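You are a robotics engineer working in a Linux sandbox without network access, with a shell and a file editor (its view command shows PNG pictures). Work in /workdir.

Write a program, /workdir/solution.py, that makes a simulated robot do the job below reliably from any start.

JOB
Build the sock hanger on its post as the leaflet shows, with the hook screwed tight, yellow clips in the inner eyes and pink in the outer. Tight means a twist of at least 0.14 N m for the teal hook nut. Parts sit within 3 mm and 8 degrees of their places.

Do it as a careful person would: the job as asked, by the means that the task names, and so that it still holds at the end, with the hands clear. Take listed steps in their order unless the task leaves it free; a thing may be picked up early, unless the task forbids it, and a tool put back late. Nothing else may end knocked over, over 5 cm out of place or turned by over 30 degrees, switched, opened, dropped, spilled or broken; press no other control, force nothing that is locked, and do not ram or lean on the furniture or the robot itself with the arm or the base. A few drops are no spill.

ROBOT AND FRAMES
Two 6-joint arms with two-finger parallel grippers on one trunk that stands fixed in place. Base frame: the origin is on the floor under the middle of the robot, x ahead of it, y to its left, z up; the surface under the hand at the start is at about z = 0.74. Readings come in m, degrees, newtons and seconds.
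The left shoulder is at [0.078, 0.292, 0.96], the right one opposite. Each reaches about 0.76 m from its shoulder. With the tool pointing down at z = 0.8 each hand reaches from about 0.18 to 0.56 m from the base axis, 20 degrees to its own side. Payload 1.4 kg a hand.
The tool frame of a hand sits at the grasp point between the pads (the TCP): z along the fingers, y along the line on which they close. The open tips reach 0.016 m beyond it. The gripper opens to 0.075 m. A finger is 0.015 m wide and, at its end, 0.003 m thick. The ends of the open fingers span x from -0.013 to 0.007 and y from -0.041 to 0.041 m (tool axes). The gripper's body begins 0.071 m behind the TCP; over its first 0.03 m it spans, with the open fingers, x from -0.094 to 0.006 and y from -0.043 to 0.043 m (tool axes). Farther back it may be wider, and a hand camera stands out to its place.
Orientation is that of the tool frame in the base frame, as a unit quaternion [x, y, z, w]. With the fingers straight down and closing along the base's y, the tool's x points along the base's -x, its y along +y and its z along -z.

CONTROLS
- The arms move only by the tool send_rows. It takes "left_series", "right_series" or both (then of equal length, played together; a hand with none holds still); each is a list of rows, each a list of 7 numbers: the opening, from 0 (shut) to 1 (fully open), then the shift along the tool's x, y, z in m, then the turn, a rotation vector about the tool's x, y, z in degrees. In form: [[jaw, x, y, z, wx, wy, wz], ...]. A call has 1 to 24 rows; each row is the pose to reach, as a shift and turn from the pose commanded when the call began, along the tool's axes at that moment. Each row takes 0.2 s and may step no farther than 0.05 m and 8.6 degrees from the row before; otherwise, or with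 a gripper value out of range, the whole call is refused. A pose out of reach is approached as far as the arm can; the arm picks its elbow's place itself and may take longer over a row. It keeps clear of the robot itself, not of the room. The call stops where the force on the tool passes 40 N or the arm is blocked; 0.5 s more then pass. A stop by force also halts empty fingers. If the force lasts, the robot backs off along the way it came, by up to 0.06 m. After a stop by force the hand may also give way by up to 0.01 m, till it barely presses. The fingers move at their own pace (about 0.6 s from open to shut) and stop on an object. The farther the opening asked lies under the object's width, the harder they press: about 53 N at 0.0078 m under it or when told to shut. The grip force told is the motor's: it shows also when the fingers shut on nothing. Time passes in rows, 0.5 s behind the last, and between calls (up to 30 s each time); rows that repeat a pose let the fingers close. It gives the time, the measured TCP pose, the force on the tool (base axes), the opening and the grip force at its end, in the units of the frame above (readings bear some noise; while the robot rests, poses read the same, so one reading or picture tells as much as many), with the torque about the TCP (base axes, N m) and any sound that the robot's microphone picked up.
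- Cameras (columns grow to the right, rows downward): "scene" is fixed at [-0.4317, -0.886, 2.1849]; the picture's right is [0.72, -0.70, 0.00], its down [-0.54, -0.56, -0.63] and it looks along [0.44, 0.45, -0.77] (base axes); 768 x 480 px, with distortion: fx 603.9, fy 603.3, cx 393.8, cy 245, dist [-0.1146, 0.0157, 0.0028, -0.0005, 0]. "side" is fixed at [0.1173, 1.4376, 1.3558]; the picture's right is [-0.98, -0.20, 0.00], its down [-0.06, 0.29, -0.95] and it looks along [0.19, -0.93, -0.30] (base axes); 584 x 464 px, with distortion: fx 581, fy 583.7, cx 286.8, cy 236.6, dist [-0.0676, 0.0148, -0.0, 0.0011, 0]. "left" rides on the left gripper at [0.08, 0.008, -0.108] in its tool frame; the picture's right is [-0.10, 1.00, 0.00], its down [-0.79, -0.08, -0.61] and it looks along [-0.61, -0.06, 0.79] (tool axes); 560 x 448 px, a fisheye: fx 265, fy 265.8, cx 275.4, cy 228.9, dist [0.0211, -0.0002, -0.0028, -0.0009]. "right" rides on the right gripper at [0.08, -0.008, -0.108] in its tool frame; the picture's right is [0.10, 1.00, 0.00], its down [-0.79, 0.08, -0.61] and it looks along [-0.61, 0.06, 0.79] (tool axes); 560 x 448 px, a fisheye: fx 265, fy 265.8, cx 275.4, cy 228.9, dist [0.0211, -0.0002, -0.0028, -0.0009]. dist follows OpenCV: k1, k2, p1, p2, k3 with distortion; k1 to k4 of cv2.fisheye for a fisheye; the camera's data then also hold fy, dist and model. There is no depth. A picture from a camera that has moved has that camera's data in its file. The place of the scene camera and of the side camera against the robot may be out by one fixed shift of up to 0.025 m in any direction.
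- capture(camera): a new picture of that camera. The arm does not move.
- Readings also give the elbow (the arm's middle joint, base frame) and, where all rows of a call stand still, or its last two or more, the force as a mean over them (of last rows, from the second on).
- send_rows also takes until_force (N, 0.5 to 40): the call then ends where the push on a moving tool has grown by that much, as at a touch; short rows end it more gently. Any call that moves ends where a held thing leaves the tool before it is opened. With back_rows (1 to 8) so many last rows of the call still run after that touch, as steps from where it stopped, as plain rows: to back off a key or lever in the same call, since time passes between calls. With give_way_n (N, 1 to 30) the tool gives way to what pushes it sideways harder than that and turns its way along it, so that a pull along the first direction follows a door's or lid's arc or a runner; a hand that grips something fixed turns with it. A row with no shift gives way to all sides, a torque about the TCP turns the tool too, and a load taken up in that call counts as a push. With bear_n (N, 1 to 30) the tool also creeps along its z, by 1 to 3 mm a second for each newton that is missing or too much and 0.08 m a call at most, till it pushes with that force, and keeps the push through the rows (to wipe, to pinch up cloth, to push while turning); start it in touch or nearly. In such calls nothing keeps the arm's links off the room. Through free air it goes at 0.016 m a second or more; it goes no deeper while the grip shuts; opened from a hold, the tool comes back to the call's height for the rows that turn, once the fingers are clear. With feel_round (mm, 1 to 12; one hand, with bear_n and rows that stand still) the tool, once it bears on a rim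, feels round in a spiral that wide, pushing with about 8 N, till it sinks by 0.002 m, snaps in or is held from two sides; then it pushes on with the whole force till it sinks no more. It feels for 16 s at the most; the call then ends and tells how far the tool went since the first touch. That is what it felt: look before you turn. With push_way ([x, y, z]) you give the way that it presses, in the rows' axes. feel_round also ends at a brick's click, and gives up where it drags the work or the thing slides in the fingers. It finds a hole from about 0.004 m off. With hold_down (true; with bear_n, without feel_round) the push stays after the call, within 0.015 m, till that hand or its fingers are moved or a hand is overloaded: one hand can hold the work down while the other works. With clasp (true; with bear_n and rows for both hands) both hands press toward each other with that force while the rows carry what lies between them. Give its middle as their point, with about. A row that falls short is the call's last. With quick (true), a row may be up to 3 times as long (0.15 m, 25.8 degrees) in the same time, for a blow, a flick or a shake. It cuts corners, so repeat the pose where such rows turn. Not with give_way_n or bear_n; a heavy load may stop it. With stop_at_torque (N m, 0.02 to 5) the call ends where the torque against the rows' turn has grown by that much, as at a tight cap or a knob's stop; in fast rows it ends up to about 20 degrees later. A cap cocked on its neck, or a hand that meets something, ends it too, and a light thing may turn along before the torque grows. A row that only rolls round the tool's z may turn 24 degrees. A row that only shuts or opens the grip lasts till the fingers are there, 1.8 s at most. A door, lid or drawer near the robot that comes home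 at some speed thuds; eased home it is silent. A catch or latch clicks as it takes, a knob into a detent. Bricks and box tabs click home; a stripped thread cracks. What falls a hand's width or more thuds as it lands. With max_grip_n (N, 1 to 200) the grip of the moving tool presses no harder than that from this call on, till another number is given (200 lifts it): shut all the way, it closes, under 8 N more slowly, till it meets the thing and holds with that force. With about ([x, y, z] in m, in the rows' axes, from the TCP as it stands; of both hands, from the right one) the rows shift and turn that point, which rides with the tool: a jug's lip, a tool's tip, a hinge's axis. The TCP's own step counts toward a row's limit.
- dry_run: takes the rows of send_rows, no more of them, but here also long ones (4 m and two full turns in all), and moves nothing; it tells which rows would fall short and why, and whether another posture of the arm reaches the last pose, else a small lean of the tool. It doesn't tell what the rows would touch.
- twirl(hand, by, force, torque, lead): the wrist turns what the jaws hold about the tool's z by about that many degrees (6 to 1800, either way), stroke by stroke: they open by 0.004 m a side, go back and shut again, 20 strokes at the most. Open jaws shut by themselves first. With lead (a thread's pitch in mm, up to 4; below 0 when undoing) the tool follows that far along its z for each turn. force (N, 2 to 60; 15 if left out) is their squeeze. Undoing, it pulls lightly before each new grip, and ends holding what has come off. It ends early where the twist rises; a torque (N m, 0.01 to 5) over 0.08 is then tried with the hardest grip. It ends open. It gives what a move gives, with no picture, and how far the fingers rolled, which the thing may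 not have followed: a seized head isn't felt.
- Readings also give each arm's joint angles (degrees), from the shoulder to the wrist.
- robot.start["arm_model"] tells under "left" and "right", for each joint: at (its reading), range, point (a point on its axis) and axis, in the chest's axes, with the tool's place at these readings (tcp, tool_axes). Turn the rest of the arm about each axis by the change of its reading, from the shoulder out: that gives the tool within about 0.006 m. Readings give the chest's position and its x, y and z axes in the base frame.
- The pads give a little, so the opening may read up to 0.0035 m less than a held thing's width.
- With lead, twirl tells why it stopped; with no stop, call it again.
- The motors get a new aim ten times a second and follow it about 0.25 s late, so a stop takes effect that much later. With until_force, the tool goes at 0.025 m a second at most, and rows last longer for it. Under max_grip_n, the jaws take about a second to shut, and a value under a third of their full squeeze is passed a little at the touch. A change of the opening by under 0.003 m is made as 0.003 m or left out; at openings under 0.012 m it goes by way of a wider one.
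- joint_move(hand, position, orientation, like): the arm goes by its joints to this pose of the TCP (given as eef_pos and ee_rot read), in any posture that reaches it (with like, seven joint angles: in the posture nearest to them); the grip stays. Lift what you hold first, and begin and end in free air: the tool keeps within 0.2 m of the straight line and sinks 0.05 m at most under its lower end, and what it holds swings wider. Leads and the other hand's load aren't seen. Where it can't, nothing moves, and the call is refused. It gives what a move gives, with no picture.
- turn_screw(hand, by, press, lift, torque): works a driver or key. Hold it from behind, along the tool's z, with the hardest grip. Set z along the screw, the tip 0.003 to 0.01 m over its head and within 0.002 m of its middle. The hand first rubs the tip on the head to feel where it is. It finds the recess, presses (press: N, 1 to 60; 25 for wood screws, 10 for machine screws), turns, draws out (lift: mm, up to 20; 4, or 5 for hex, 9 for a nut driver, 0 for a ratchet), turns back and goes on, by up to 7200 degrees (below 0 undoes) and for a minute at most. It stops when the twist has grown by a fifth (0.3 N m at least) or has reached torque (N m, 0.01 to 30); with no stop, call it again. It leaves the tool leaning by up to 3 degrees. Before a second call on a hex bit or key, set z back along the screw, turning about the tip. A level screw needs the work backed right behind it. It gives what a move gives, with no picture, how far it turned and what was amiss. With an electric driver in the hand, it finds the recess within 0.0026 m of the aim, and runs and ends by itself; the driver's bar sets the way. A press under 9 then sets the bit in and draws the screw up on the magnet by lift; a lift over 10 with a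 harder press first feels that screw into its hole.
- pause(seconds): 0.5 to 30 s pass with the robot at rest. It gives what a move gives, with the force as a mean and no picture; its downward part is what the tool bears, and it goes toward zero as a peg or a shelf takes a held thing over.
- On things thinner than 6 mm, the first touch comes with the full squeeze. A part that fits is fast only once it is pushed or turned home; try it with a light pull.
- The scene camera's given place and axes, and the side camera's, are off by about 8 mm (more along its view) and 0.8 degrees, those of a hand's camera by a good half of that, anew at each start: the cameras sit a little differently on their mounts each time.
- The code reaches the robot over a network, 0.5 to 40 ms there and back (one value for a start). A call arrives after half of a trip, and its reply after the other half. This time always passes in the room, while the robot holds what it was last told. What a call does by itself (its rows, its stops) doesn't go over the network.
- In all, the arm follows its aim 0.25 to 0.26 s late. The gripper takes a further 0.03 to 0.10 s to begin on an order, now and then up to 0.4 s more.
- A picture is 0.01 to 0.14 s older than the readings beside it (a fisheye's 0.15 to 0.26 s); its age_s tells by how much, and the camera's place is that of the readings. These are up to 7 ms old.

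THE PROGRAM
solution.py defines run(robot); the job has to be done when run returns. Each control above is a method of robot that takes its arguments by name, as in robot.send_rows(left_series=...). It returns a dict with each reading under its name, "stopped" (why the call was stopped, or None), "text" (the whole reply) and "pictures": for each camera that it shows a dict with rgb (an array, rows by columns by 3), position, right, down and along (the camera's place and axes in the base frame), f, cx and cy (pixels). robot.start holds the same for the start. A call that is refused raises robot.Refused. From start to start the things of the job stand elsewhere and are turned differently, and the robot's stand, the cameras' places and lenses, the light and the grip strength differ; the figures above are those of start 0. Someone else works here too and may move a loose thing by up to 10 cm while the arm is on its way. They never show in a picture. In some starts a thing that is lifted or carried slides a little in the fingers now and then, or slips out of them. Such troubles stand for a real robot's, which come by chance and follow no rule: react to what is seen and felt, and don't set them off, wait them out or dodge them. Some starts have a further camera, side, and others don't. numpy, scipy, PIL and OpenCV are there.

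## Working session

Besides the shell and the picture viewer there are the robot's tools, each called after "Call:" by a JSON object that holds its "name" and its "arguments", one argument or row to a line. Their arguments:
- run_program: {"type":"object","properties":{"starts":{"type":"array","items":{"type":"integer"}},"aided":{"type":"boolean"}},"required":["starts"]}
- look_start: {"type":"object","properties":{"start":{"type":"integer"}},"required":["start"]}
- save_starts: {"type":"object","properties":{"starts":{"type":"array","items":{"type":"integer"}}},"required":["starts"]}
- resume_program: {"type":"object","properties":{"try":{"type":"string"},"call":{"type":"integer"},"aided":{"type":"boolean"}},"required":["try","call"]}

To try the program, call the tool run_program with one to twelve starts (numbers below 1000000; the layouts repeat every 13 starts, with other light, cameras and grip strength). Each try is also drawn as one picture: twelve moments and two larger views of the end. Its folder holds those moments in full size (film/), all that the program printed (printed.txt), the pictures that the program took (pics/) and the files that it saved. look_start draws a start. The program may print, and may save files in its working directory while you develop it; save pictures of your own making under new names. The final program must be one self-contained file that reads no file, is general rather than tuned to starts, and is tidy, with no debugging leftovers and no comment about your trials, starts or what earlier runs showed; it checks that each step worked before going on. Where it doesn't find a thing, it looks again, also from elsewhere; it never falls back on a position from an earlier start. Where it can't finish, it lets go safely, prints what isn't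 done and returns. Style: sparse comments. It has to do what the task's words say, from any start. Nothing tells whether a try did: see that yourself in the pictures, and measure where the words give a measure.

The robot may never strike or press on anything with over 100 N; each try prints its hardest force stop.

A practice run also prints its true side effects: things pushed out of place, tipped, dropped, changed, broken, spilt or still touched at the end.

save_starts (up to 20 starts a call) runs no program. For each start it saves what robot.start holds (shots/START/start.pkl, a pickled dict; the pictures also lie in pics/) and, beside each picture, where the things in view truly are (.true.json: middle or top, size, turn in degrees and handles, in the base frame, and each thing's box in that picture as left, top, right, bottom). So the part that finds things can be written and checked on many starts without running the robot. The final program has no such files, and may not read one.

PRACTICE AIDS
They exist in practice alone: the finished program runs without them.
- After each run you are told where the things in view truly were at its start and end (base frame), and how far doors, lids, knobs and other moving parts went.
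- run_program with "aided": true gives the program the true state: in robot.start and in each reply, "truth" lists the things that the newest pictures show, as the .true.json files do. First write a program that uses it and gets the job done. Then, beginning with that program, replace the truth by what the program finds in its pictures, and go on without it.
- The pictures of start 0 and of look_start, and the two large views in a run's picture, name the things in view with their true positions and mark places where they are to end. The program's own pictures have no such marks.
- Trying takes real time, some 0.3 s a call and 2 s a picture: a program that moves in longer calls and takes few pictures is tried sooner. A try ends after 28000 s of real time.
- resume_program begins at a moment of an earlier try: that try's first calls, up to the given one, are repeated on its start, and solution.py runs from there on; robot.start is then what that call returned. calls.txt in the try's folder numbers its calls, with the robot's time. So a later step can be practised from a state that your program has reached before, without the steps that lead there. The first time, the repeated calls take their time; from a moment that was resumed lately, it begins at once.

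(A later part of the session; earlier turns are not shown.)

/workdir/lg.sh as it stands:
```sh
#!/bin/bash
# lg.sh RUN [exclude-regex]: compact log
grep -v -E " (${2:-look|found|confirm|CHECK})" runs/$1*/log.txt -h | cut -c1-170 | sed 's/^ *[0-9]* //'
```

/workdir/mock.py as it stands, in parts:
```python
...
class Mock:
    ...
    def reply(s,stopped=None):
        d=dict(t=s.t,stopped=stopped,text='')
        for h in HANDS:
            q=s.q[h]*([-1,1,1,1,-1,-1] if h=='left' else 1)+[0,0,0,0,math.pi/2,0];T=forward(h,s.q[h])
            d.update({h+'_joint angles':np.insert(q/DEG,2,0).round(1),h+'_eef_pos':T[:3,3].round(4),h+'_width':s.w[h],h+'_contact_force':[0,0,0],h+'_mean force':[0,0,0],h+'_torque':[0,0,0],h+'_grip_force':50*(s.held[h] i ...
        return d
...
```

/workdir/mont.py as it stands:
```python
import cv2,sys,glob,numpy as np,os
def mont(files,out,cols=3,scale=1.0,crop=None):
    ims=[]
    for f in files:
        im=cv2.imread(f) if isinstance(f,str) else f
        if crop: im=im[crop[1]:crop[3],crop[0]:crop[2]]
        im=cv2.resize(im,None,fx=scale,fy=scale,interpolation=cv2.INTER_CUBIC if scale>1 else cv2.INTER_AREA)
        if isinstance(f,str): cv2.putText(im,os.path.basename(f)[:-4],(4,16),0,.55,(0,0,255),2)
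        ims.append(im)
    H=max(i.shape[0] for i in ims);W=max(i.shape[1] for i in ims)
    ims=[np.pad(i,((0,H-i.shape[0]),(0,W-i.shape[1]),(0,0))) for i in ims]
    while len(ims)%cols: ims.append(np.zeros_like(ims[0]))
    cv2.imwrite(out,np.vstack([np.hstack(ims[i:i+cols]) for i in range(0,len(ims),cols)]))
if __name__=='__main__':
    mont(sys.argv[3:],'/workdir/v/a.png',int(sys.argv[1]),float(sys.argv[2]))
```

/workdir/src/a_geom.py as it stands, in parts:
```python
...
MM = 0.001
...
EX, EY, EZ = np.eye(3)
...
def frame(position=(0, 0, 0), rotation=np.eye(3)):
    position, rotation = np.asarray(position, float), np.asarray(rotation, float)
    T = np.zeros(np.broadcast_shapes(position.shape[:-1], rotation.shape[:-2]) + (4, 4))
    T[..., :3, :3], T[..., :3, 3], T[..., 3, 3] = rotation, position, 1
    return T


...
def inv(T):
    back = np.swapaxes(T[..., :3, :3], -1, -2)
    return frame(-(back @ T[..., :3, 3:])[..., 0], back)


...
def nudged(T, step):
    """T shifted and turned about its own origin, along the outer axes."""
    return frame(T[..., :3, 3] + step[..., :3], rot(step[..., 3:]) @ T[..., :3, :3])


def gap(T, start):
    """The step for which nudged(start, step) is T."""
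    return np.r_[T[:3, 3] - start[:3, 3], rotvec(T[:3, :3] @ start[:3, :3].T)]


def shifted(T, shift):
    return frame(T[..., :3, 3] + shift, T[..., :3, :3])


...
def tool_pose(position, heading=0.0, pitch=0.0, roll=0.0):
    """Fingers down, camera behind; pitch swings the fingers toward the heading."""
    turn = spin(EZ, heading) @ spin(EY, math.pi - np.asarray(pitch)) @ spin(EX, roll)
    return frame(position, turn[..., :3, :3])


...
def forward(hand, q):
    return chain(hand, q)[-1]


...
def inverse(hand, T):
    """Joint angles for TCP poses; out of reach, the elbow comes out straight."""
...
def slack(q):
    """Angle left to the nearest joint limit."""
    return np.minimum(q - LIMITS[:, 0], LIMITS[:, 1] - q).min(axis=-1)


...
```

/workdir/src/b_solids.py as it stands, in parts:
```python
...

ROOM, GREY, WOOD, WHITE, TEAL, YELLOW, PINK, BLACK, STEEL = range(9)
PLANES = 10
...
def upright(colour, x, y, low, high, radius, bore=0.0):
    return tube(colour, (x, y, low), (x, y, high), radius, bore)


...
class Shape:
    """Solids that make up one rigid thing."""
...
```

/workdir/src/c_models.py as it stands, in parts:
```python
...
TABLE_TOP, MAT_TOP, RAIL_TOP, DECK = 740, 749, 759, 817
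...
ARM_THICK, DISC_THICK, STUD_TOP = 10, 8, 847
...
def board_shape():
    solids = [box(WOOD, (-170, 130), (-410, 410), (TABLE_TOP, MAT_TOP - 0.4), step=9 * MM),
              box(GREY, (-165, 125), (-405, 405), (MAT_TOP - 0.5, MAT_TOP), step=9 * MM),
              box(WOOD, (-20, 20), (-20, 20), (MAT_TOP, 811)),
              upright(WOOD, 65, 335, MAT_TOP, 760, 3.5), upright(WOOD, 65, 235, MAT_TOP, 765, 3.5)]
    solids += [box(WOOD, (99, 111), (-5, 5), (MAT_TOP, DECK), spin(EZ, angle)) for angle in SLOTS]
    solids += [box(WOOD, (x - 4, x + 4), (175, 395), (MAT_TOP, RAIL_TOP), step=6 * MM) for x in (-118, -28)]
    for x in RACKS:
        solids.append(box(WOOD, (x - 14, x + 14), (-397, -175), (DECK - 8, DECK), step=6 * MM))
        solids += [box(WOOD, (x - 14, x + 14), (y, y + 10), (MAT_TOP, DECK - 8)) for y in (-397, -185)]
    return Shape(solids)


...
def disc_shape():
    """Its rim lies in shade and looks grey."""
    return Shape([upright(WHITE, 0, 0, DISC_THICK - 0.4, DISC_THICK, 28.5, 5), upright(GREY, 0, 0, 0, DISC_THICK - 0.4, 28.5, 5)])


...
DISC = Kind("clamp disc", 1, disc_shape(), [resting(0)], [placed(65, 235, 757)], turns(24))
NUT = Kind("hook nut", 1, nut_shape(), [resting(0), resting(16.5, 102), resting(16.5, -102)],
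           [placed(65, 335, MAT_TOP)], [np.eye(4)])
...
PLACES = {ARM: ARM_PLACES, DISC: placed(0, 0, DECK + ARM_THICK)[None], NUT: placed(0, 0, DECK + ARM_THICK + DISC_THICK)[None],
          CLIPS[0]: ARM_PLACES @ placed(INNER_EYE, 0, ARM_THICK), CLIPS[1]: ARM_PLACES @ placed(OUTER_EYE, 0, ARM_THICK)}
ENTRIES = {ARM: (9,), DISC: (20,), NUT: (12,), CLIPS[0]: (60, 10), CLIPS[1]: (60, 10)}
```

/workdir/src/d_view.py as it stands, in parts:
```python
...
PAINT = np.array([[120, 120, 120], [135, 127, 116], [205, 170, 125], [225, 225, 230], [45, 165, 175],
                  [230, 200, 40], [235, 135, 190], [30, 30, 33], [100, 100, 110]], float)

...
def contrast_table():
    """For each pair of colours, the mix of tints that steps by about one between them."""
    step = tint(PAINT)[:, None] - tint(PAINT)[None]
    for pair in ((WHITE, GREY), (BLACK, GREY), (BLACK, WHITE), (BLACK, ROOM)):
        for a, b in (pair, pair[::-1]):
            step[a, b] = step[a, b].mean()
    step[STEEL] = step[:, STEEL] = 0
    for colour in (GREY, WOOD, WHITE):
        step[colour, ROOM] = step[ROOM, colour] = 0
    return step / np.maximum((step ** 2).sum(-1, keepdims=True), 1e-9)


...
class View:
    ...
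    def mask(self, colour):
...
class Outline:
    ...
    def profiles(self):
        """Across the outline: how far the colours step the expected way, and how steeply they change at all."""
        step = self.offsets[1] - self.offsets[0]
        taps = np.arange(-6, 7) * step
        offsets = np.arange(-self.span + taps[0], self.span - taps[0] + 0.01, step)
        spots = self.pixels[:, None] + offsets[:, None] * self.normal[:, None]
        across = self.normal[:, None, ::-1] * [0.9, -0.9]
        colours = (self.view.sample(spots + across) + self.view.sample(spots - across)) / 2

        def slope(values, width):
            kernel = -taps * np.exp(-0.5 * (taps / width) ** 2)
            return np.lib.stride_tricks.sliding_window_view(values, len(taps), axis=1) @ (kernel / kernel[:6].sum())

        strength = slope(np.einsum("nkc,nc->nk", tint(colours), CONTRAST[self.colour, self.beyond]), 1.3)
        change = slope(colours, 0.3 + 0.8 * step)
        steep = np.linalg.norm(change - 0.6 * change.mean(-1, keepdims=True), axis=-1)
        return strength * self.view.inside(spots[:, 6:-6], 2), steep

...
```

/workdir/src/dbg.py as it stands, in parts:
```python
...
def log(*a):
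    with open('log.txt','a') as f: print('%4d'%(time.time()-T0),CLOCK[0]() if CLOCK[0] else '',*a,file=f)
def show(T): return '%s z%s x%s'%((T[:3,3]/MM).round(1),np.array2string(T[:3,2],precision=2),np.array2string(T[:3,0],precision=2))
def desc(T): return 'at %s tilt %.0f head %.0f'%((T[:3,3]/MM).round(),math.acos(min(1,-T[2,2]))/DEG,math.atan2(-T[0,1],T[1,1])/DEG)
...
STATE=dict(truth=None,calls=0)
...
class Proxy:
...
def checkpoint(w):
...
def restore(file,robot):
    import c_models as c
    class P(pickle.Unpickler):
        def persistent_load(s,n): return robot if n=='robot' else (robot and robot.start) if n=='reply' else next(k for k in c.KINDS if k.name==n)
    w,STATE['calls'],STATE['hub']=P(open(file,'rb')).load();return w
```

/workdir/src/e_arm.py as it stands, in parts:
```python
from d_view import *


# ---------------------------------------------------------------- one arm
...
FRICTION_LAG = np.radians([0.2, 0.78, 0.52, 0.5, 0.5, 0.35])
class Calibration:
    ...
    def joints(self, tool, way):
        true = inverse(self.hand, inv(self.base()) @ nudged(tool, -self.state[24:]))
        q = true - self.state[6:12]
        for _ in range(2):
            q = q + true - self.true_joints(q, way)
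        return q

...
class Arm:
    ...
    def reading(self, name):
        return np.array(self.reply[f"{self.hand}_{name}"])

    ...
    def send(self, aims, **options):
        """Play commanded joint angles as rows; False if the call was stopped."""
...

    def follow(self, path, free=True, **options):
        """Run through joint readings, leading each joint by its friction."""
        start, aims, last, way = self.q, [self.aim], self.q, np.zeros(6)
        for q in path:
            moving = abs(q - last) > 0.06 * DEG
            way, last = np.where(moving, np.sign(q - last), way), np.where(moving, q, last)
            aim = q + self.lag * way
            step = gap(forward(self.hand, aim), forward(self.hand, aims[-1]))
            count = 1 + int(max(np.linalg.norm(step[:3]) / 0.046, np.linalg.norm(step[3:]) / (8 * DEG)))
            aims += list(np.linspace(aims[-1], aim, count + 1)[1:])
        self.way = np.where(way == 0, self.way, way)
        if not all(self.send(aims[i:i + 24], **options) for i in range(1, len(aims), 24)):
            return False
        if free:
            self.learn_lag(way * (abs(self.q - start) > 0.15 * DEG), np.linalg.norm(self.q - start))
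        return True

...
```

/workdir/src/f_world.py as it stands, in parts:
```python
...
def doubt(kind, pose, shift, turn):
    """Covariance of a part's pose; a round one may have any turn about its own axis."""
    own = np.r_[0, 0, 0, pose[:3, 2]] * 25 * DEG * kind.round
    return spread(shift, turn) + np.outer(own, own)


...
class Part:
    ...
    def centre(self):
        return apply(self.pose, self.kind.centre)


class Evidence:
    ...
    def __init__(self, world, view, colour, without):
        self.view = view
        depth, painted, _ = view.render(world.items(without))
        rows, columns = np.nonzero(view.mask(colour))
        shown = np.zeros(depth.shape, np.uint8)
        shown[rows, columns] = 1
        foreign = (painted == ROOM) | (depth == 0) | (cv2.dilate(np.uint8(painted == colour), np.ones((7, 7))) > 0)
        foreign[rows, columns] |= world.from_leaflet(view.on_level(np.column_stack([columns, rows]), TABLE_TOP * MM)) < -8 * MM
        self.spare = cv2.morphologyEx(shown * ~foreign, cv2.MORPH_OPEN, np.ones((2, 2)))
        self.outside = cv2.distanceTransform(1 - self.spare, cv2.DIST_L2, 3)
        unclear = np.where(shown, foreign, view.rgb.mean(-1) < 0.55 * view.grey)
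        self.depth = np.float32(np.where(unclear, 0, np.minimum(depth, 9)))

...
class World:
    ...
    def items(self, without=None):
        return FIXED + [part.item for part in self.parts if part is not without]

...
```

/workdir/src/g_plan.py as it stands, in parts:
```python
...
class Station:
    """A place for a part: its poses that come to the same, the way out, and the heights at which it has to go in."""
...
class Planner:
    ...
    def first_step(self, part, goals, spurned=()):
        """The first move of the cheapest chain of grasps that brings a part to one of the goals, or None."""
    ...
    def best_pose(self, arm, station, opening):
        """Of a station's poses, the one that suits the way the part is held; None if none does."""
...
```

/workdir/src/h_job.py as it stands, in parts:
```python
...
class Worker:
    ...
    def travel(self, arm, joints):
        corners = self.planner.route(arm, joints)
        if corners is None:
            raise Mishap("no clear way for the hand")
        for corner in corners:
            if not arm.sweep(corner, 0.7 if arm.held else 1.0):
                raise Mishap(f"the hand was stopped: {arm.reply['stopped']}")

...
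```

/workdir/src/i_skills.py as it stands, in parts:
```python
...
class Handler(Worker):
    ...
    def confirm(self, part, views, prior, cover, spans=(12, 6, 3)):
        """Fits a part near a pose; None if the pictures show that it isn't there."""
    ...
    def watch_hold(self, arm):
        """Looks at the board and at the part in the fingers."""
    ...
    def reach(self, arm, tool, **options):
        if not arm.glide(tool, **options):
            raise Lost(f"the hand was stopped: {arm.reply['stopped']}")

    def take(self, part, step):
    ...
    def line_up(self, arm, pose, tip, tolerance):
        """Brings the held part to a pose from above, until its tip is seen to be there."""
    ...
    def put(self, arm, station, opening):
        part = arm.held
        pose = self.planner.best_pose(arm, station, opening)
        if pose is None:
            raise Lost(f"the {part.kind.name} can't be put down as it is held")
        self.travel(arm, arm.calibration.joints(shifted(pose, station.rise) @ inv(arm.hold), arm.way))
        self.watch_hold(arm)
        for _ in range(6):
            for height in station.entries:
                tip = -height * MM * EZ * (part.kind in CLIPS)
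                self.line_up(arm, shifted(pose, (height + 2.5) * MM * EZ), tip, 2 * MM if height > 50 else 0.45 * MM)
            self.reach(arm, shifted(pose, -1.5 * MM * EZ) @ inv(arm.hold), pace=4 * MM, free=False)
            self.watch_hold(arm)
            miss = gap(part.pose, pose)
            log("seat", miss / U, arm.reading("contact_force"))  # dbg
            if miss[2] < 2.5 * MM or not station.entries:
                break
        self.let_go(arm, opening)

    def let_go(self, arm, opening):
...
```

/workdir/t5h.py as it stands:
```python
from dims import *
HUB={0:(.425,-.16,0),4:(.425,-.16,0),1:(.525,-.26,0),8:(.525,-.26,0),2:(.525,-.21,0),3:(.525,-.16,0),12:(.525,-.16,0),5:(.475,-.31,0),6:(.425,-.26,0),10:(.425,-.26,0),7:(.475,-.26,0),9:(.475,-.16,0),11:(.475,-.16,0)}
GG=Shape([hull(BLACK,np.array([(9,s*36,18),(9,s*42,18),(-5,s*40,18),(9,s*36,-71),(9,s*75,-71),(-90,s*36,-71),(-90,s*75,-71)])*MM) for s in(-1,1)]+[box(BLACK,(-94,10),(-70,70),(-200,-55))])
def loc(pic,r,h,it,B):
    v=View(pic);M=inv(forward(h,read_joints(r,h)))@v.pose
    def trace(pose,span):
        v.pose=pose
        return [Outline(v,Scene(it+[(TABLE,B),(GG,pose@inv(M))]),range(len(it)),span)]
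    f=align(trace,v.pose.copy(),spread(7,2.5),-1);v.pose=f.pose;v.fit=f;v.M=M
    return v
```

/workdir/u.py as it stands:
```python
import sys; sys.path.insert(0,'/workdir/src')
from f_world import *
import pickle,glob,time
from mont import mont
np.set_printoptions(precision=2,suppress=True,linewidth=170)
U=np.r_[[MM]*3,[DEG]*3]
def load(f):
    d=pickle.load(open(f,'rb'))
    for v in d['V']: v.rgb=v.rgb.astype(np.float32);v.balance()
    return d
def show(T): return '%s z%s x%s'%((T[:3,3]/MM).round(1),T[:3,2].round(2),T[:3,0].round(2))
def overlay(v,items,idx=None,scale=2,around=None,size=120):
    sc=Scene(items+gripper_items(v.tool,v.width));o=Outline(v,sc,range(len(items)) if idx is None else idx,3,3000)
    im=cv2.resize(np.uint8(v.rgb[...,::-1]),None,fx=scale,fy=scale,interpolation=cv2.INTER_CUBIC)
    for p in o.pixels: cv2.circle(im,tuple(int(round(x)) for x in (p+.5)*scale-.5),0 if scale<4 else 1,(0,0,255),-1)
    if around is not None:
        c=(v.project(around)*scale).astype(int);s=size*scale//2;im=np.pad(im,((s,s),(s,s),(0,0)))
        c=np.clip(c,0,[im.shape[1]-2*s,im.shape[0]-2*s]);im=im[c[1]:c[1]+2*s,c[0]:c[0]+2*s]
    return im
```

View /workdir/v/a.png

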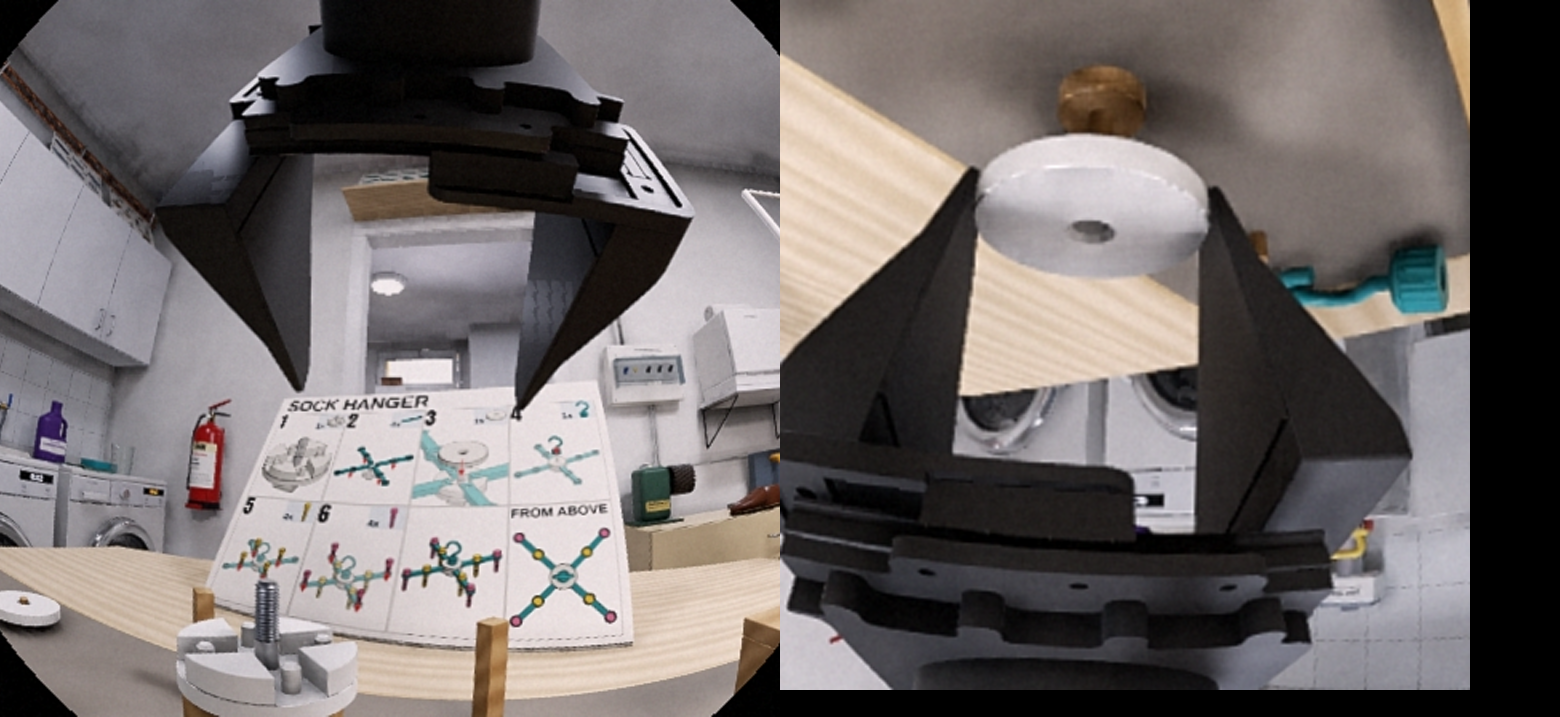

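```bash
cd /workdir; sed -n '68,74p' runs/012_start0/calls.txt | cut -c1-400; grep -n "look r" runs/012_start0/log.txt | sed -n '7,40p' | cut -c1-110; ls runs/012_start0; ls runs/012_start0/cp
```

```text
68 164.1 s send_rows
69 167.0 s send_rows
70 167.1 s capture
71 168.9 s send_rows
72 169.0 s capture
73 170.4 s send_rows
74 171.6 s send_rows
27: 194 c42 t105 look r 0.94 180 span 9 [ 0.   1.5 -0.3  0.1 -0.1 -0.1]
28: 203 c44 t111 look r 0.94 217 span 9 [-0.9 -0.7 -0.9  0.2  0.1  0.2]
29: 209 c46 t114 look r 0.97 394 span 9 [ 1.5 -1.1 -1.7 -0.   0.  -0.3]
30: 216 c48 t118 look r 0.99 233 span 9 [-0.7  1.4 -0.   0.1 -0.1 -0.2]
38: 275 c61 t156 look r 0.95 308 span 14 [-0.4 -0.7  0.5 -0.   0.1  0.1]
40: 279 c63 t158 look r 0.94 212 span 9 [-0.1 -0.6 -0.1 -0.3  0.   0.3]
43: 291 c67 t162 look r 0.96 274 span 9 [ 1.2 -0.6  0.3  0.   0.1 -0.1]
47: 304 c70 t167 look r 0.93 307 span 9 [ 1.   0.8  0.7 -0.1 -0.1  0. ]
50: 309 c72 t169 look r 0.96 300 span 9 [-0.  -0.5  0.2 -0.1  0.1  0. ]
54: 317 c75 t172 look r 0.97 303 span 9 [ 0.9  0.8  1.9  0.1 -0.2  0.1]
58: 323 c78 t174 look r 0.97 303 span 9 [-0.3 -0.3 -1.2 -0.2  0.   0.1]
62: 331 c81 t177 look r 0.96 302 span 9 [ 1.   1.4  0.9  0.1 -0.1 -0.2]
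66: 338 c84 t180 look r 0.96 302 span 9 [-1.1 -0.5 -0.5 -0.1  0.1 -0. ]
70: 348 c87 t183 look r 0.96 296 span 9 [ 0.1  0.1  0.1  0.   0.1 -0. ]
74: 356 c90 t186 look r 0.96 310 span 9 [ 0.6 -0.2 -1.  -0.1 -0.   0.1]
79: 364 c93 t190 look r 0.92 251 span 9 [-0.8 -1.9 -0.8 -0.4  0.1  0.2]
81: 367 c95 t192 look r 0.93 213 span 9 [ 0.4  0.2  0.3  0.  -0.   0. ]
84: 380 c99 t196 look r 0.93 260 span 9 [ 0.1  0.3  1.   0.1 -0.   0. ]
88: 395 c103 t203 look r 0.93 329 span 9 [ 0.4 -1.3  1.1 -0.  -0.   0. ]
91: 401 c105 t205 look r 0.95 317 span 9 [-0.2  0.6  0.5  0.1 -0.   0.1]
95: 408 c108 t208 look r 0.94 315 span 9 [-0.  -1.1 -0.4 -0.   0.1 -0.1]
99: 415 c111 t210 look r 0.94 318 span 9 [ 0.1  0.4  1.   0.  -0.1  0.1]
103: 422 c114 t213 look r 0.91 306 span 9 [ 0.1 -0.2 -0.6  0.   0.  -0.1]
107: 429 c117 t215 look r 0.93 311 span 9 [-0.1 -0.5 -0.3 -0.   0.  -0.1]
111: 439 c120 t219 look r 0.93 297 span 9 [ 0.4 -0.6  0.3  0.   0.  -0.1]
116: 445 c123 t222 look r 0.95 352 span 9 [-0.3  0.4 -0.1  0.   0.   0.2]
121: 452 c126 t227 look r 0.99 245 span 9 [-0.3 -0.8  0.2  0.   0.   0. ]
123: 456 c128 t229 look r 0.97 210 span 9 [ 0.9  0.5  1.7  0.  -0.1  0.1]
126: 469 c132 t233 look r 0.97 235 span 9 [-0.3 -0.6 -0.8 -0.   0.1  0. ]
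130: 487 c135 t240 look r 0.91 286 span 9 [-2.4  1.3  0.8 -0.1  0.1 -0.2]
133: 492 c137 t242 look r 0.91 253 span 9 [-0.3 -0.5 -0.3 -0.1  0.1  0.2]
137: 499 c140 t245 look r 0.94 260 span 9 [-0.1  0.3 -0.3 -0.  -0.   0.1]
141: 505 c143 t248 look r 0.92 259 span 9 [-0.5  0.6  0.4 -0.   0.   0.1]
145: 513 c146 t250 look r 0.93 255 span 9 [ 0.4 -1.2  0.2 -0.   0.1 -0.1]
calls.txt
cp
film
film.png
log.txt
pics
printed.txt
replies.txt
solution.py
views
123.pkl
132.pkl
151.pkl
163.pkl
170.pkl
180.pkl
195.pkl
57.pkl
67.pkl
90.pkl
99.pkl
```

```bash
cd /workdir; python3 - <<'E'
p='src/b_solids.py';s=open(p).read()
s=s.replace("BLACK, STEEL = range(9)","BLACK, STEEL, RIM = range(10)");open(p,'w').write(s)
p='src/c_models.py';s=open(p).read()
s=s.replace('''    """Its rim lies in shade and looks grey."""
    return Shape([upright(WHITE, 0, 0, DISC_THICK - 0.4, DISC_THICK, 28.5, 5), upright(GREY, 0, 0, 0, DISC_THICK - 0.4, 28.5, 5)])''',
'''    """Its rim may look lighter or darker than its face."""
    return Shape([upright(WHITE, 0, 0, DISC_THICK - 0.4, DISC_THICK, 28.5, 5), upright(RIM, 0, 0, 0, DISC_THICK - 0.4, 28.5, 5)])''')
s=s.replace("upright(WOOD, 65, 235, MAT_TOP, 765, 3.5)]","upright(WOOD, 65, 235, MAT_TOP, 765, 3.5),\n              upright(WOOD, 65, 235, MAT_TOP, 757, 10)]")
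open(p,'w').write(s)
p='src/d_view.py';s=open(p).read()
s=s.replace("[100, 100, 110]], float)","[100, 100, 110], [175, 175, 180]], float)")
s=s.replace("((WHITE, GREY), (BLACK, GREY), (BLACK, WHITE), (BLACK, ROOM))","((WHITE, GREY), (WHITE, RIM), (RIM, GREY), (BLACK, GREY), (BLACK, WHITE), (BLACK, RIM), (BLACK, ROOM))")
s=s.replace("for colour in (GREY, WOOD, WHITE):","for colour in (GREY, WOOD, WHITE, RIM):")
s=s.replace('''        change = slope(colours''','''        either_way = np.isin(self.colour, (WHITE, RIM)) & np.isin(self.beyond, (WHITE, RIM, GREY)) & ((self.colour == RIM) | (self.beyond == RIM))
        strength[either_way] = abs(strength[either_way])
        change = slope(colours''')
open(p,'w').write(s)
p='src/f_world.py';s=open(p).read()
s=s.replace('''        unclear = np.where(shown, foreign, view.rgb.mean(-1) < 0.55 * view.grey)
''','''        light = view.rgb[..., 1] / view.grey
        unclear = np.where(shown, foreign, (light < 0.55) | ((colour == WHITE) & (light > 0.9) & ~view.mask(WOOD)))
''').replace("(cv2.dilate(np.uint8(painted == colour), np.ones((7, 7))) > 0)","(cv2.dilate(np.uint8(painted == colour), np.ones((7, 7))) > 0)")
open(p,'w').write(s)
p='src/e_arm.py';s=open(p).read()
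s=s.replace('''        self.way = np.where(way == 0, self.way, way)
''','''        self.way = np.where(way == 0, self.way, way)
        aims += aims[-1:] * 2
        before = self.aim.copy()  # dbg
''').replace('''        if free:
            self.learn''','''        record(self.hand, start, np.array(path), before, self.aim.copy(), self.q.copy(), self.lag.copy(), way, free)  # dbg
        if free:
            self.learn''').replace("from d_view import *\n","from d_view import *\nfrom dbg import *  # dbg\n")
open(p,'w').write(s)
E
cat >> src/dbg.py <<'E'
def record(*a):
    with open('moves.pkl','ab') as f: pickle.dump((STATE['calls'],)+a,f)
E
cat > solution.py <<'E'
import sys; sys.path.insert(0,'/workdir/src')
from i_skills import *
def run(robot):
    robot=Proxy(robot);w=restore('/workdir/runs/012_start0/cp/195.pkl',robot)
    for kind in (DISC,NUT):
        for _ in range(3):
            todo=[p for p in w.world.parts if p.kind is kind and not p.done]
            part=min(todo,key=lambda p:np.linalg.norm(p.centre[:2]))
            goals=[Station(kind,p,entries=ENTRIES[kind],any_turn=kind is NUT) for p in PLACES[kind]]
            step=w.planner.first_step(part,goals);log('STEP',kind.name,step.arm.hand,desc(step.tool),show(step.target.pose),step.cost)
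            w.take(part,step);checkpoint(w)
            if kind is NUT and step.target in goals: break
            w.put(step.arm,step.target,step.opening)
            part.done=step.target in goals;checkpoint(w)
            if part.done: break
    arm=step.arm;st=step.target
    pose=w.planner.best_pose(arm,st,step.opening);log(desc(pose@inv(arm.hold)))
    w.travel(arm, arm.calibration.joints(shifted(pose, st.rise) @ inv(arm.hold), arm.way));w.watch_hold(arm)
    w.line_up(arm,shifted(pose,15*MM*EZ),np.zeros(3),.8*MM);checkpoint(w)
    for h in (9,5,0,-5):
        w.reach(arm,shifted(pose,h*MM*EZ)@inv(arm.hold),pace=3*MM,free=False);w.watch_hold(arm);log('down',h,gap(part.pose,pose)/U,arm.reading('contact_force'))
    checkpoint(w)
    w.let_go(arm,step.opening);log(show(part.pose));checkpoint(w)
E
cat > t22.py <<'E'
from u import *
from i_skills import *
import os;os.chdir('/tmp/mock');open('log.txt','w')
w=restore('/workdir/runs/012_start0/cp/195.pkl',None)
fs=sorted(glob.glob('/workdir/runs/012_start0/views/*.pkl'))
disc=[p for p in w.world.parts if p.kind is DISC][0];print(show(disc.pose));ims=[]
for f in fs[-3:]:
    v=pickle.load(open(f,'rb'));v.rgb=v.rgb.astype(np.float32)
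    prior=frame([.065,.235,.757 if f!=fs[-1] else .784])
    fit=w.confirm(disc,[v],prior,doubt(DISC,prior,1.5,1.5));print(fit and show(fit.pose))
    ims.append(overlay(v,[(DISC.shape,fit.pose)]+w.world.items(disc),[0,1],3,fit.pose[:3,3],150))
print(open('log.txt').read());mont(ims,'/workdir/v/a.png',3,1)
E
python3 t22.py
```

```text
[ 65.1 235.1 756.6] z[-0. -0.  1.] x[1.   0.05 0.  ]
[ 65.3 234.9 756.5] z[0. 0. 1.] x[ 1. -0. -0.]
[ 65.5 235.1 756.4] z[-0. -0.  1.] x[ 1. -0.  0.]
[ 66.  234.6 783.7] z[-0.  0.  1.] x[1. 0. 0.]
   3  confirm clamp disc 0.98 103 3818 25 [ 0.27 -0.11 -0.48 -0.09  0.16 -0.  ]
   3  confirm clamp disc 0.97 108 3758 41 [ 0.5   0.11 -0.62  0.17 -0.   -0.  ]
   3  confirm clamp disc 0.84 86 2420 165 [ 1.03 -0.43 -0.34 -0.21 -0.09  0.  ]
```

Call:
{"name": "resume_program", "arguments": {
  "try": "012_start0",
  "call": 195,
  "aided": true
}}

```text
start 0: the program crashed; ended at 351 s after 21 calls; force stops 0; side effects: hanger disc is still touched; picture: runs/013_start0/film.png
truly, at the start (base frame, m): teal hanger arm middle [0.35, 0.21, 0.764], turned 0.0 degrees; yellow sock clip middle [0.33, -0.365, 0.794], turned -90.0 degrees; pink sock clip middle [0.33, -0.419, 0.794], turned -90.0 degrees; teal hanger arm middle [0.35, 0.153, 0.764], turned 0.0 degrees; yellow sock clip middle [0.33, -0.473, 0.794], turned -90.0 degrees; pink sock clip middle [0.33, -0.527, 0.794], turned -90.0 degrees; teal hanger arm middle [0.35, 0.096, 0.764], turned 0.0 degrees; yellow sock clip middle [0.44, -0.419, 0.794], turned -90.0 degrees; pink sock clip middle [0.44, -0.365, 0.794], turned -90.0 degrees; teal hanger arm middle [0.35, 0.039, 0.764], turned 0.0 degrees; yellow sock clip middle [0.44, -0.527, 0.794], turned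 -90.0 degrees; pink sock clip middle [0.44, -0.473, 0.794], turned -90.0 degrees; white clamp disc middle [0.49, 0.075, 0.761], turned -90.0 degrees; teal hook nut middle [0.466, 0.224, 0.759], turned 94.0 degrees; hanger hub middle [0.425, -0.16, 0.82], turned -90.0 degrees; brown work board middle [0.405, -0.16, 0.778], turned -90.0 degrees
truly, at the end (base frame, m): teal hanger arm middle [0.368, -0.217, 0.822], turned -135.0 degrees; yellow sock clip middle [0.33, -0.365, 0.794], turned -90.0 degrees; pink sock clip middle [0.33, -0.419, 0.794], turned -90.0 degrees; teal hanger arm middle [0.369, -0.104, 0.822], turned 135.0 degrees; yellow sock clip middle [0.33, -0.473, 0.794], turned -90.0 degrees; pink sock clip middle [0.33, -0.527, 0.794], turned -90.0 degrees; teal hanger arm middle [0.481, -0.216, 0.822], turned -45.0 degrees; yellow sock clip middle [0.44, -0.419, 0.794], turned -90.0 degrees; pink sock clip middle [0.44, -0.365, 0.794], turned -90.0 degrees; teal hanger arm middle [0.48, -0.103, 0.822], turned 46.0 degrees; yellow sock clip middle [0.44, -0.527, 0.794], turned -90.0 degrees; pink sock clip middle [0.44, -0.473, 0.794], turned -90.0 degrees; white clamp disc middle [0.424, -0.16, 0.831], turned -93.0 degrees; teal hook nut middle [0.466, 0.224, 0.759], turned 94.0 degrees; hanger hub middle [0.425, -0.16, 0.82], turned -90.0 degrees; brown work board middle [0.405, -0.16, 0.778], turned -90.0 degrees
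truly, parts that move: teal gift box left lid wing turns from 90 (shut) to 0 (open) degrees: 0 at the start, 0 to 0 on the way, 0 at the end; teal gift box lid turns from 90 (shut) to 0 (open) degrees: -0 at the start, -0 to -0 on the way, -0 at the end
Traceback (most recent call last):
  File "solution.py", line 13, in run
    w.put(step.arm,step.target,step.opening)
    ~~~~~^^^^^^^^^^^^^^^^^^^^^^^^^^^^^^^^^^^
  File "/workdir/src/i_skills.py", line 117, in put
    self.watch_hold(arm)
    ~~~~~~~~~~~~~~~^^^^^
  File "/workdir/src/i_skills.py", line 66, in watch_hold
    raise Lost(f"the {part.kind.name} is askew in the fingers")
i_skills.Lost: the clamp disc is askew in the fingers
```

```bash
cd /workdir; ./lg.sh 013 "found|CHECK" | cut -c1-120| tail -22; cat > vw.py <<'E'
"""vw.py RUN idx... : last views with the world's overlay from the newest checkpoint"""
from u import *
R=glob.glob('/workdir/runs/%s*'%sys.argv[1])[0];fs=sorted(glob.glob(R+'/views/*.pkl'));ims=[]
sc=float(sys.argv[2])
for i in sys.argv[3:]:
    v=pickle.load(open(fs[int(i)],'rb'));im=v.rgb[40:340,110:450,::-1]
    ims.append(cv2.resize(np.ascontiguousarray(im),None,fx=sc,fy=sc,interpolation=cv2.INTER_CUBIC))
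mont(ims,'/workdir/v/a.png',min(len(ims),int(1400/340/sc)),1)
E
python3 vw.py 013 1.8 -2 -1
```

```text
c202 t331 confirm clamp disc 0.99 103 4554 33 [-0.   0.3 -0.   0.1 -0.2 -0. ]
c204 t334 grip 55.0 of 57.0 miss [-3.6  0.5 -1.5]
c206 t336 look r 0.78 123 span 9 [-1.  -0.1 -0.6 -0.1 -0.   0. ]
c206 t336 confirm clamp disc 0.90 93 4671 70 [-0.8 -0.5  0.1 -0.7  0.5 -0. ]
c206 t336    TRUTH [ 63. 232. 787.] yaw -90.0 tilt 1 mine-true [ 0.5  2.9 -0.9]
c209 t342 look r 0.89 322 span 9 [ 0.7  0.9  0.3 -0.1 -0.   0. ]
c209 t342 confirm clamp disc 0.78 74 2378 80 [-0.3 -0.3  0.4 -0.2  0.3  0. ]
c209 t342 confirm clamp disc 0.65 60 2468 77 [-1.3 -1.4 -1.2  4.8 -4.9 -0.2]
c209 t342    TRUTH [  0.  -1. 857.] yaw -93.0 tilt 1 mine-true [0.6 0.3 0.3]
c211 t344 look r 0.88 318 span 9 [ 0.2  0.1  0.3 -0.  -0.  -0. ]
c211 t344 confirm clamp disc 0.78 75 2035 136 [-0.2 -0.1  0.1  0.1  0.1 -0. ]
c211 t344 confirm clamp disc 0.62 60 2105 141 [-1.2 -1.5 -1.2  4.8 -5.2 -0.2]
c211 t344    TRUTH [  0.  -1. 854.] yaw -93.0 tilt 0 mine-true [0.  0.2 0.1]
c211 t344 line [ 0.  -0.8  0.6] [-0.   0.1 -0. ]
c214 t348 look r 0.88 316 span 9 [-0.1 -0.3 -0.1 -0.   0.  -0. ]
c214 t348 confirm clamp disc 0.80 79 2059 149 [-0.  -0.1 -0.  -0.1 -0.1 -0. ]
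c214 t348 confirm clamp disc 0.58 57 2098 162 [-1.2 -1.7 -1.1  4.4 -5.3 -0.2]
c214 t348    TRUTH [  0.   0. 853.] yaw -93.0 tilt 1 mine-true [ 0.3  0.  -0.2]
c214 t348 line [ 0.4  0.  -0.7] [-0.  -0.3  0.1]
c216 t351 look r 0.88 267 span 9 [-0.3  1.   0.2 -0.   0.   0.1]
c216 t351 confirm clamp disc 0.92 83 380 286 [ 0.1  0.1 -0.  -0.2  0.1  0. ]
c216 t351 confirm clamp disc 0.75 41 455 219 [-0.  -0.6 -2.4  3.9 -6.1 -0.2]
```

View /workdir/v/a.png

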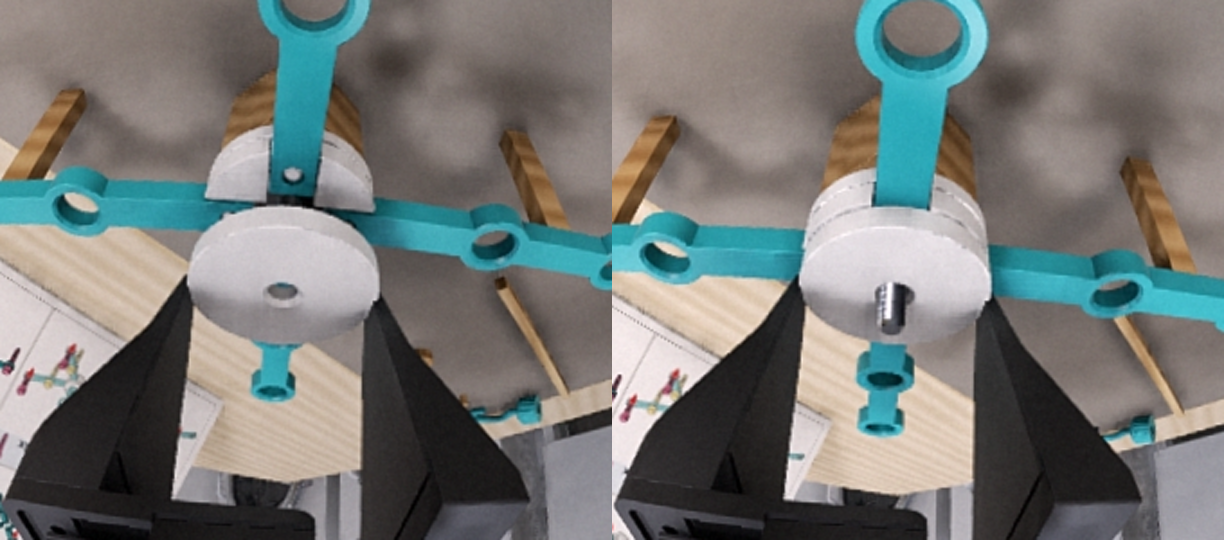

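```bash
cd /workdir; cat > t23.py <<'E'
from u import *
def moves(f):
    out=[]
    with open(f,'rb') as h:
        while 1:
            try: out.append(pickle.load(h))
            except EOFError: return out
if __name__=='__main__':
  for c,hand,start,path,before,aim,q,lag,way,free in moves(glob.glob('/workdir/runs/%s*/moves.pkl'%sys.argv[1])[0]):
    e=gap(forward(hand,q),forward(hand,path[-1]))[:3]/MM
    print(c,hand[0],len(path),'want',((path[-1]-start)/DEG).round(1),'err',((q-path[-1])/DEG),'aim-q',((aim-q)/DEG),e.round(1))
E
python3 t23.py 013
```

```text
197 r 4 want [ 0.  -2.4 -7.7 10.1  0.   0. ] err [-0.15 -0.34  0.57 -0.33  0.08 -0.09] aim-q [ 0.15 -0.71 -0.97  0.88 -0.08  0.09] [-0.5 -1.5 -0.2]
198 r 10 want [ 18.4  28.  -39.3 -19.2  -5.9  15.8] err [ 0.09 -0.32  0.56 -0.44  0.18  0.13] aim-q [ 0.12  1.34 -0.99 -0.13 -0.51  0.29] [-0.1  0.5  0.5]
199 r 4 want [ -0.1   0.7  10.  -10.6  -0.2  -0.1] err [-0.15  1.51 -1.7   1.08 -0.04 -0.07] aim-q [-0.05 -0.46  2.16 -1.62 -0.3  -0.36] [ 0.5 -1.4 -6.3]
201 r 5 want [-0.1  3.8 -4.3  0.4 -0.1 -0. ] err [ 0.03 -0.64  0.36 -0.24  0.11  0.01] aim-q [-0.19  1.64 -1.01  0.82 -0.45 -0.01] [0.9 0.8 4.5]
203 r 5 want [ 0.   2.9 -2.3 -0.3 -0.1  0.1] err [ 0.07 -0.14 -0.21 -0.34 -0.01  0.05] aim-q [-0.07  1.17 -0.51 -0.24 -0.33 -0.05] [1.6 2.4 2.9]
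205 r 6 want [-0.   0.2 -6.8  7.7  0.3  0. ] err [ 0.03  0.54 -0.65  0.26 -0.01 -0.14] aim-q [-0.03  0.49 -0.05  0.3   0.35  0.14] [-0.   0.3 -2. ]
207 r 13 want [-21.2 -54.6  72.2 -16.5  -6.2 -17. ] err [ 0.08 -0.14 -0.17  0.41 -0.08  0.03] aim-q [-0.24 -0.87  0.83 -0.92 -0.26 -0.43] [-0.9  0.5  1.4]
208 r 3 want [-0.1  1.9  3.8 -5.8  0.1 -0. ] err [-0.15  0.62 -0.33  0.4   0.03 -0.07] aim-q [-0.02  0.38  1.01 -0.94  0.3   0.07] [-0.1 -1.3 -2.8]
210 r 3 want [ 0.4 -0.9  2.  -2.5 -0.   0.2] err [-0.06 -0.03 -0.    0.07  0.04 -0.09] aim-q [ 0.23 -0.8   0.7  -0.63 -0.04  0.5 ] [ 0.  -0.7  0.2]
212 r 3 want [ 0.1 -0.4 -0.5  0.8  0.   0.1] err [-0.07 -0.09  0.05 -0.37 -0.03 -0.18] aim-q [ 0.25 -0.74 -0.74  0.93  0.03  0.58] [1.5 0.1 0.8]
213 r 3 want [ 0.1  0.8  0.5 -0.7  0.   0.2] err [ 0.03 -0.07  0.28 -0.51 -0.04 -0.09] aim-q [ 0.15  0.89  0.43 -0.16  0.04  0.49] [ 0.4  0.5 -0.4]
215 r 8 want [-0.   2.4  2.5 -4.6 -0.2  0.1] err [-0.16 -0.28  0.11  0.08 -0.14 -0.1 ] aim-q [ 0.16  1.12  0.56 -0.68 -0.2   0.51] [-0.1 -0.9  1.3]
```

```bash
cd /workdir; cat > solution.py <<'E'
import sys; sys.path.insert(0,'/workdir/src')
from e_arm import *
def run(robot):
    a=Arm(robot,'right');rng=np.random.default_rng(1);out=[]
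    def play(aims,tag):
        full=[a.aim]
        for aim in aims:
            step=gap(forward('right',aim),forward('right',full[-1]));n=1+int(max(np.linalg.norm(step[:3])/.046,np.linalg.norm(step[3:])/(8*DEG)))
            full+=list(np.linspace(full[-1],aim,n+1)[1:])
        for i in range(1,len(full),24): a.send(full[i:i+24])
        out.append((tag,np.array(full),a.q.copy(),a.reply['t'],a.reply['stopped']))
    def lead(path):
        last=a.q;way=np.zeros(6);aims=[]
        for q in path:
            m=abs(q-last)>.06*DEG;way=np.where(m,np.sign(q-last),way);last=np.where(m,q,last);aims.append(q+FRICTION_LAG*way)
        return aims
    play([inverse('right',tool_pose([.35,-.35,1.0],0,0))],'init')
    k=0
    while k<36:
        T=tool_pose([rng.uniform(.28,.56),rng.uniform(-.5,.08),rng.uniform(.875,.9)],rng.uniform(-1,1),rng.uniform(-.2,.9))
        pre=T@frame([0,0,-.03]) if k%2 else shifted(T,.03*EZ)
        if min(slack(inverse('right',x)) for x in (T,pre))<4*DEG: continue
        g=inverse('right',pre);up=inverse('right',shifted(pre,[-.02,0,.03]))
        play(lead([up,g]),'sweep')
        if k%3==0: play([a.aim]*3,'wait')
        mode=k//2%3;n=(4,8,16)[mode];f=(1-np.cos(np.arange(1,n+1)/n*math.pi))/2
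        S=forward('right',a.q);st=gap(T,S)
        play(lead([inverse('right',nudged(S,st*x)) for x in f]),'glide%d'%mode)
        play([a.aim]*3,'wait');k+=1
    pickle.dump(out,open('id.pkl','wb'))
E
python3 mock.py 0 | tail -3
```

```text
Traceback (most recent call last):
  File "/workdir/mock.py", line 68, in <module>
    runpy.run_path(sys.argv[2] if len(sys.argv)>2 else '/workdir/solution.py')['run'](m)
    ~~~~~~~~~~~~~~~~~~~~~~~~~~~~~~~~~~~~~~~~~~~~~~~~~~~~~~~~~~~~~~~~~~~~~~~~~~~~~~~~~^^^
  File "/workdir/solution.py", line 24, in run
    play(lead([up,g]),'sweep')
    ~~~~^^^^^^^^^^^^^^^^^^^^^^
  File "/workdir/solution.py", line 10, in play
    for i in range(1,len(full),24): a.send(full[i:i+24])
                                    ~~~~~~^^^^^^^^^^^^^^
  File "/workdir/src/e_arm.py", line 97, in send
    self.note(self.robot.send_rows(**{self.hand + "_series": rows.tolist()}, **options))
              ~~~~~~~~~~~~~~~~~~~~^^^^^^^^^^^^^^^^^^^^^^^^^^^^^^^^^^^^^^^^^^^^^^^^^^^^^
  File "/workdir/mock.py", line 54, in send_rows
    if np.linalg.norm(g[:3])>.05 or np.linalg.norm(g[3:])>8.6*DEG: raise Refused('step')
                                                                   ^^^^^^^^^^^^^^^^^^^^^
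Refused: step
```

Call:
{"name": "run_program", "arguments": {
  "starts": [0]
}}

```text
start 0: the program crashed; ended at 19 s after 12 calls; force stops 0; side effects: none; picture: runs/014_start0/film.png
truly, at the start (base frame, m): teal hanger arm middle [0.35, 0.21, 0.764], turned 0.0 degrees; yellow sock clip middle [0.33, -0.365, 0.794], turned -90.0 degrees; pink sock clip middle [0.33, -0.419, 0.794], turned -90.0 degrees; teal hanger arm middle [0.35, 0.153, 0.764], turned 0.0 degrees; yellow sock clip middle [0.33, -0.473, 0.794], turned -90.0 degrees; pink sock clip middle [0.33, -0.527, 0.794], turned -90.0 degrees; teal hanger arm middle [0.35, 0.096, 0.764], turned 0.0 degrees; yellow sock clip middle [0.44, -0.419, 0.794], turned -90.0 degrees; pink sock clip middle [0.44, -0.365, 0.794], turned -90.0 degrees; teal hanger arm middle [0.35, 0.039, 0.764], turned 0.0 degrees; yellow sock clip middle [0.44, -0.527, 0.794], turned -90.0 degrees; pink sock clip middle [0.44, -0.473, 0.794], turned -90.0 degrees; white clamp disc middle [0.49, 0.075, 0.761], turned -90.0 degrees; teal hook nut middle [0.466, 0.224, 0.759], turned 94.0 degrees; hanger hub middle [0.425, -0.16, 0.82], turned -90.0 degrees; brown work board middle [0.405, -0.16, 0.778], turned -90.0 degrees
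truly, at the end (base frame, m): teal hanger arm middle [0.35, 0.21, 0.764], turned 0.0 degrees; yellow sock clip middle [0.33, -0.365, 0.794], turned -90.0 degrees; pink sock clip middle [0.33, -0.419, 0.794], turned -90.0 degrees; teal hanger arm middle [0.35, 0.153, 0.764], turned 0.0 degrees; yellow sock clip middle [0.33, -0.473, 0.794], turned -90.0 degrees; pink sock clip middle [0.33, -0.527, 0.794], turned -90.0 degrees; teal hanger arm middle [0.35, 0.096, 0.764], turned 0.0 degrees; yellow sock clip middle [0.44, -0.419, 0.794], turned -90.0 degrees; pink sock clip middle [0.44, -0.365, 0.794], turned -90.0 degrees; teal hanger arm middle [0.35, 0.039, 0.764], turned 0.0 degrees; yellow sock clip middle [0.44, -0.527, 0.794], turned -90.0 degrees; pink sock clip middle [0.44, -0.473, 0.794], turned -90.0 degrees; white clamp disc middle [0.49, 0.075, 0.761], turned -90.0 degrees; teal hook nut middle [0.466, 0.224, 0.759], turned 94.0 degrees; hanger hub middle [0.425, -0.16, 0.82], turned -90.0 degrees; brown work board middle [0.405, -0.16, 0.778], turned -90.0 degrees
Traceback (most recent call last):
  File "solution.py", line 24, in run
    play(lead([up,g]),'sweep')
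    ~~~~^^^^^^^^^^^^^^^^^^^^^^
  File "solution.py", line 10, in play
    for i in range(1,len(full),24): a.send(full[i:i+24])
                                    ~~~~~~^^^^^^^^^^^^^^
  File "/workdir/src/e_arm.py", line 97, in send
    self.note(self.robot.send_rows(**{self.hand + "_series": rows.tolist()}, **options))
              ~~~~~~~~~~~~~~~~~~~~^^^^^^^^^^^^^^^^^^^^^^^^^^^^^^^^^^^^^^^^^^^^^^^^^^^^^
Refused: row 1 steps farther than a row can; nothing moved
```

```bash
cd /workdir; python3 - <<'E'
p='src/e_arm.py';s=open(p).read()
s=s.replace('''            aim = q + self.lag * way
            step = gap(forward(self.hand, aim), forward(self.hand, aims[-1]))
            count = 1 + int(max(np.linalg.norm(step[:3]) / 0.046, np.linalg.norm(step[3:]) / (8 * DEG)))
            aims += list(np.linspace(aims[-1], aim, count + 1)[1:])
''','''            aims += self.short_steps(aims[-1], q + self.lag * way)
''').replace('''    def follow(self''','''    def short_steps(self, start, end):
        step = gap(forward(self.hand, end), forward(self.hand, start))
        if np.linalg.norm(step[:3]) < 0.049 and np.linalg.norm(step[3:]) < 8.5 * DEG and abs(end - start).max() < 20 * DEG:
            return [end]
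        return self.short_steps(start, (start + end) / 2) + self.short_steps((start + end) / 2, end)

    def follow(self''')
open(p,'w').write(s)
p='solution.py';s=open(p).read()
a=s.index("            step=gap(");b=s.index("        for i in range(1,len(full)")
s=s[:a]+"            full+=a.short_steps(full[-1],aim)\n"+s[b:]
open(p,'w').write(s)
E
python3 mock.py 0 | tail -3
```

```text
mock: sim 245 s, 121 calls, real 5 s
```

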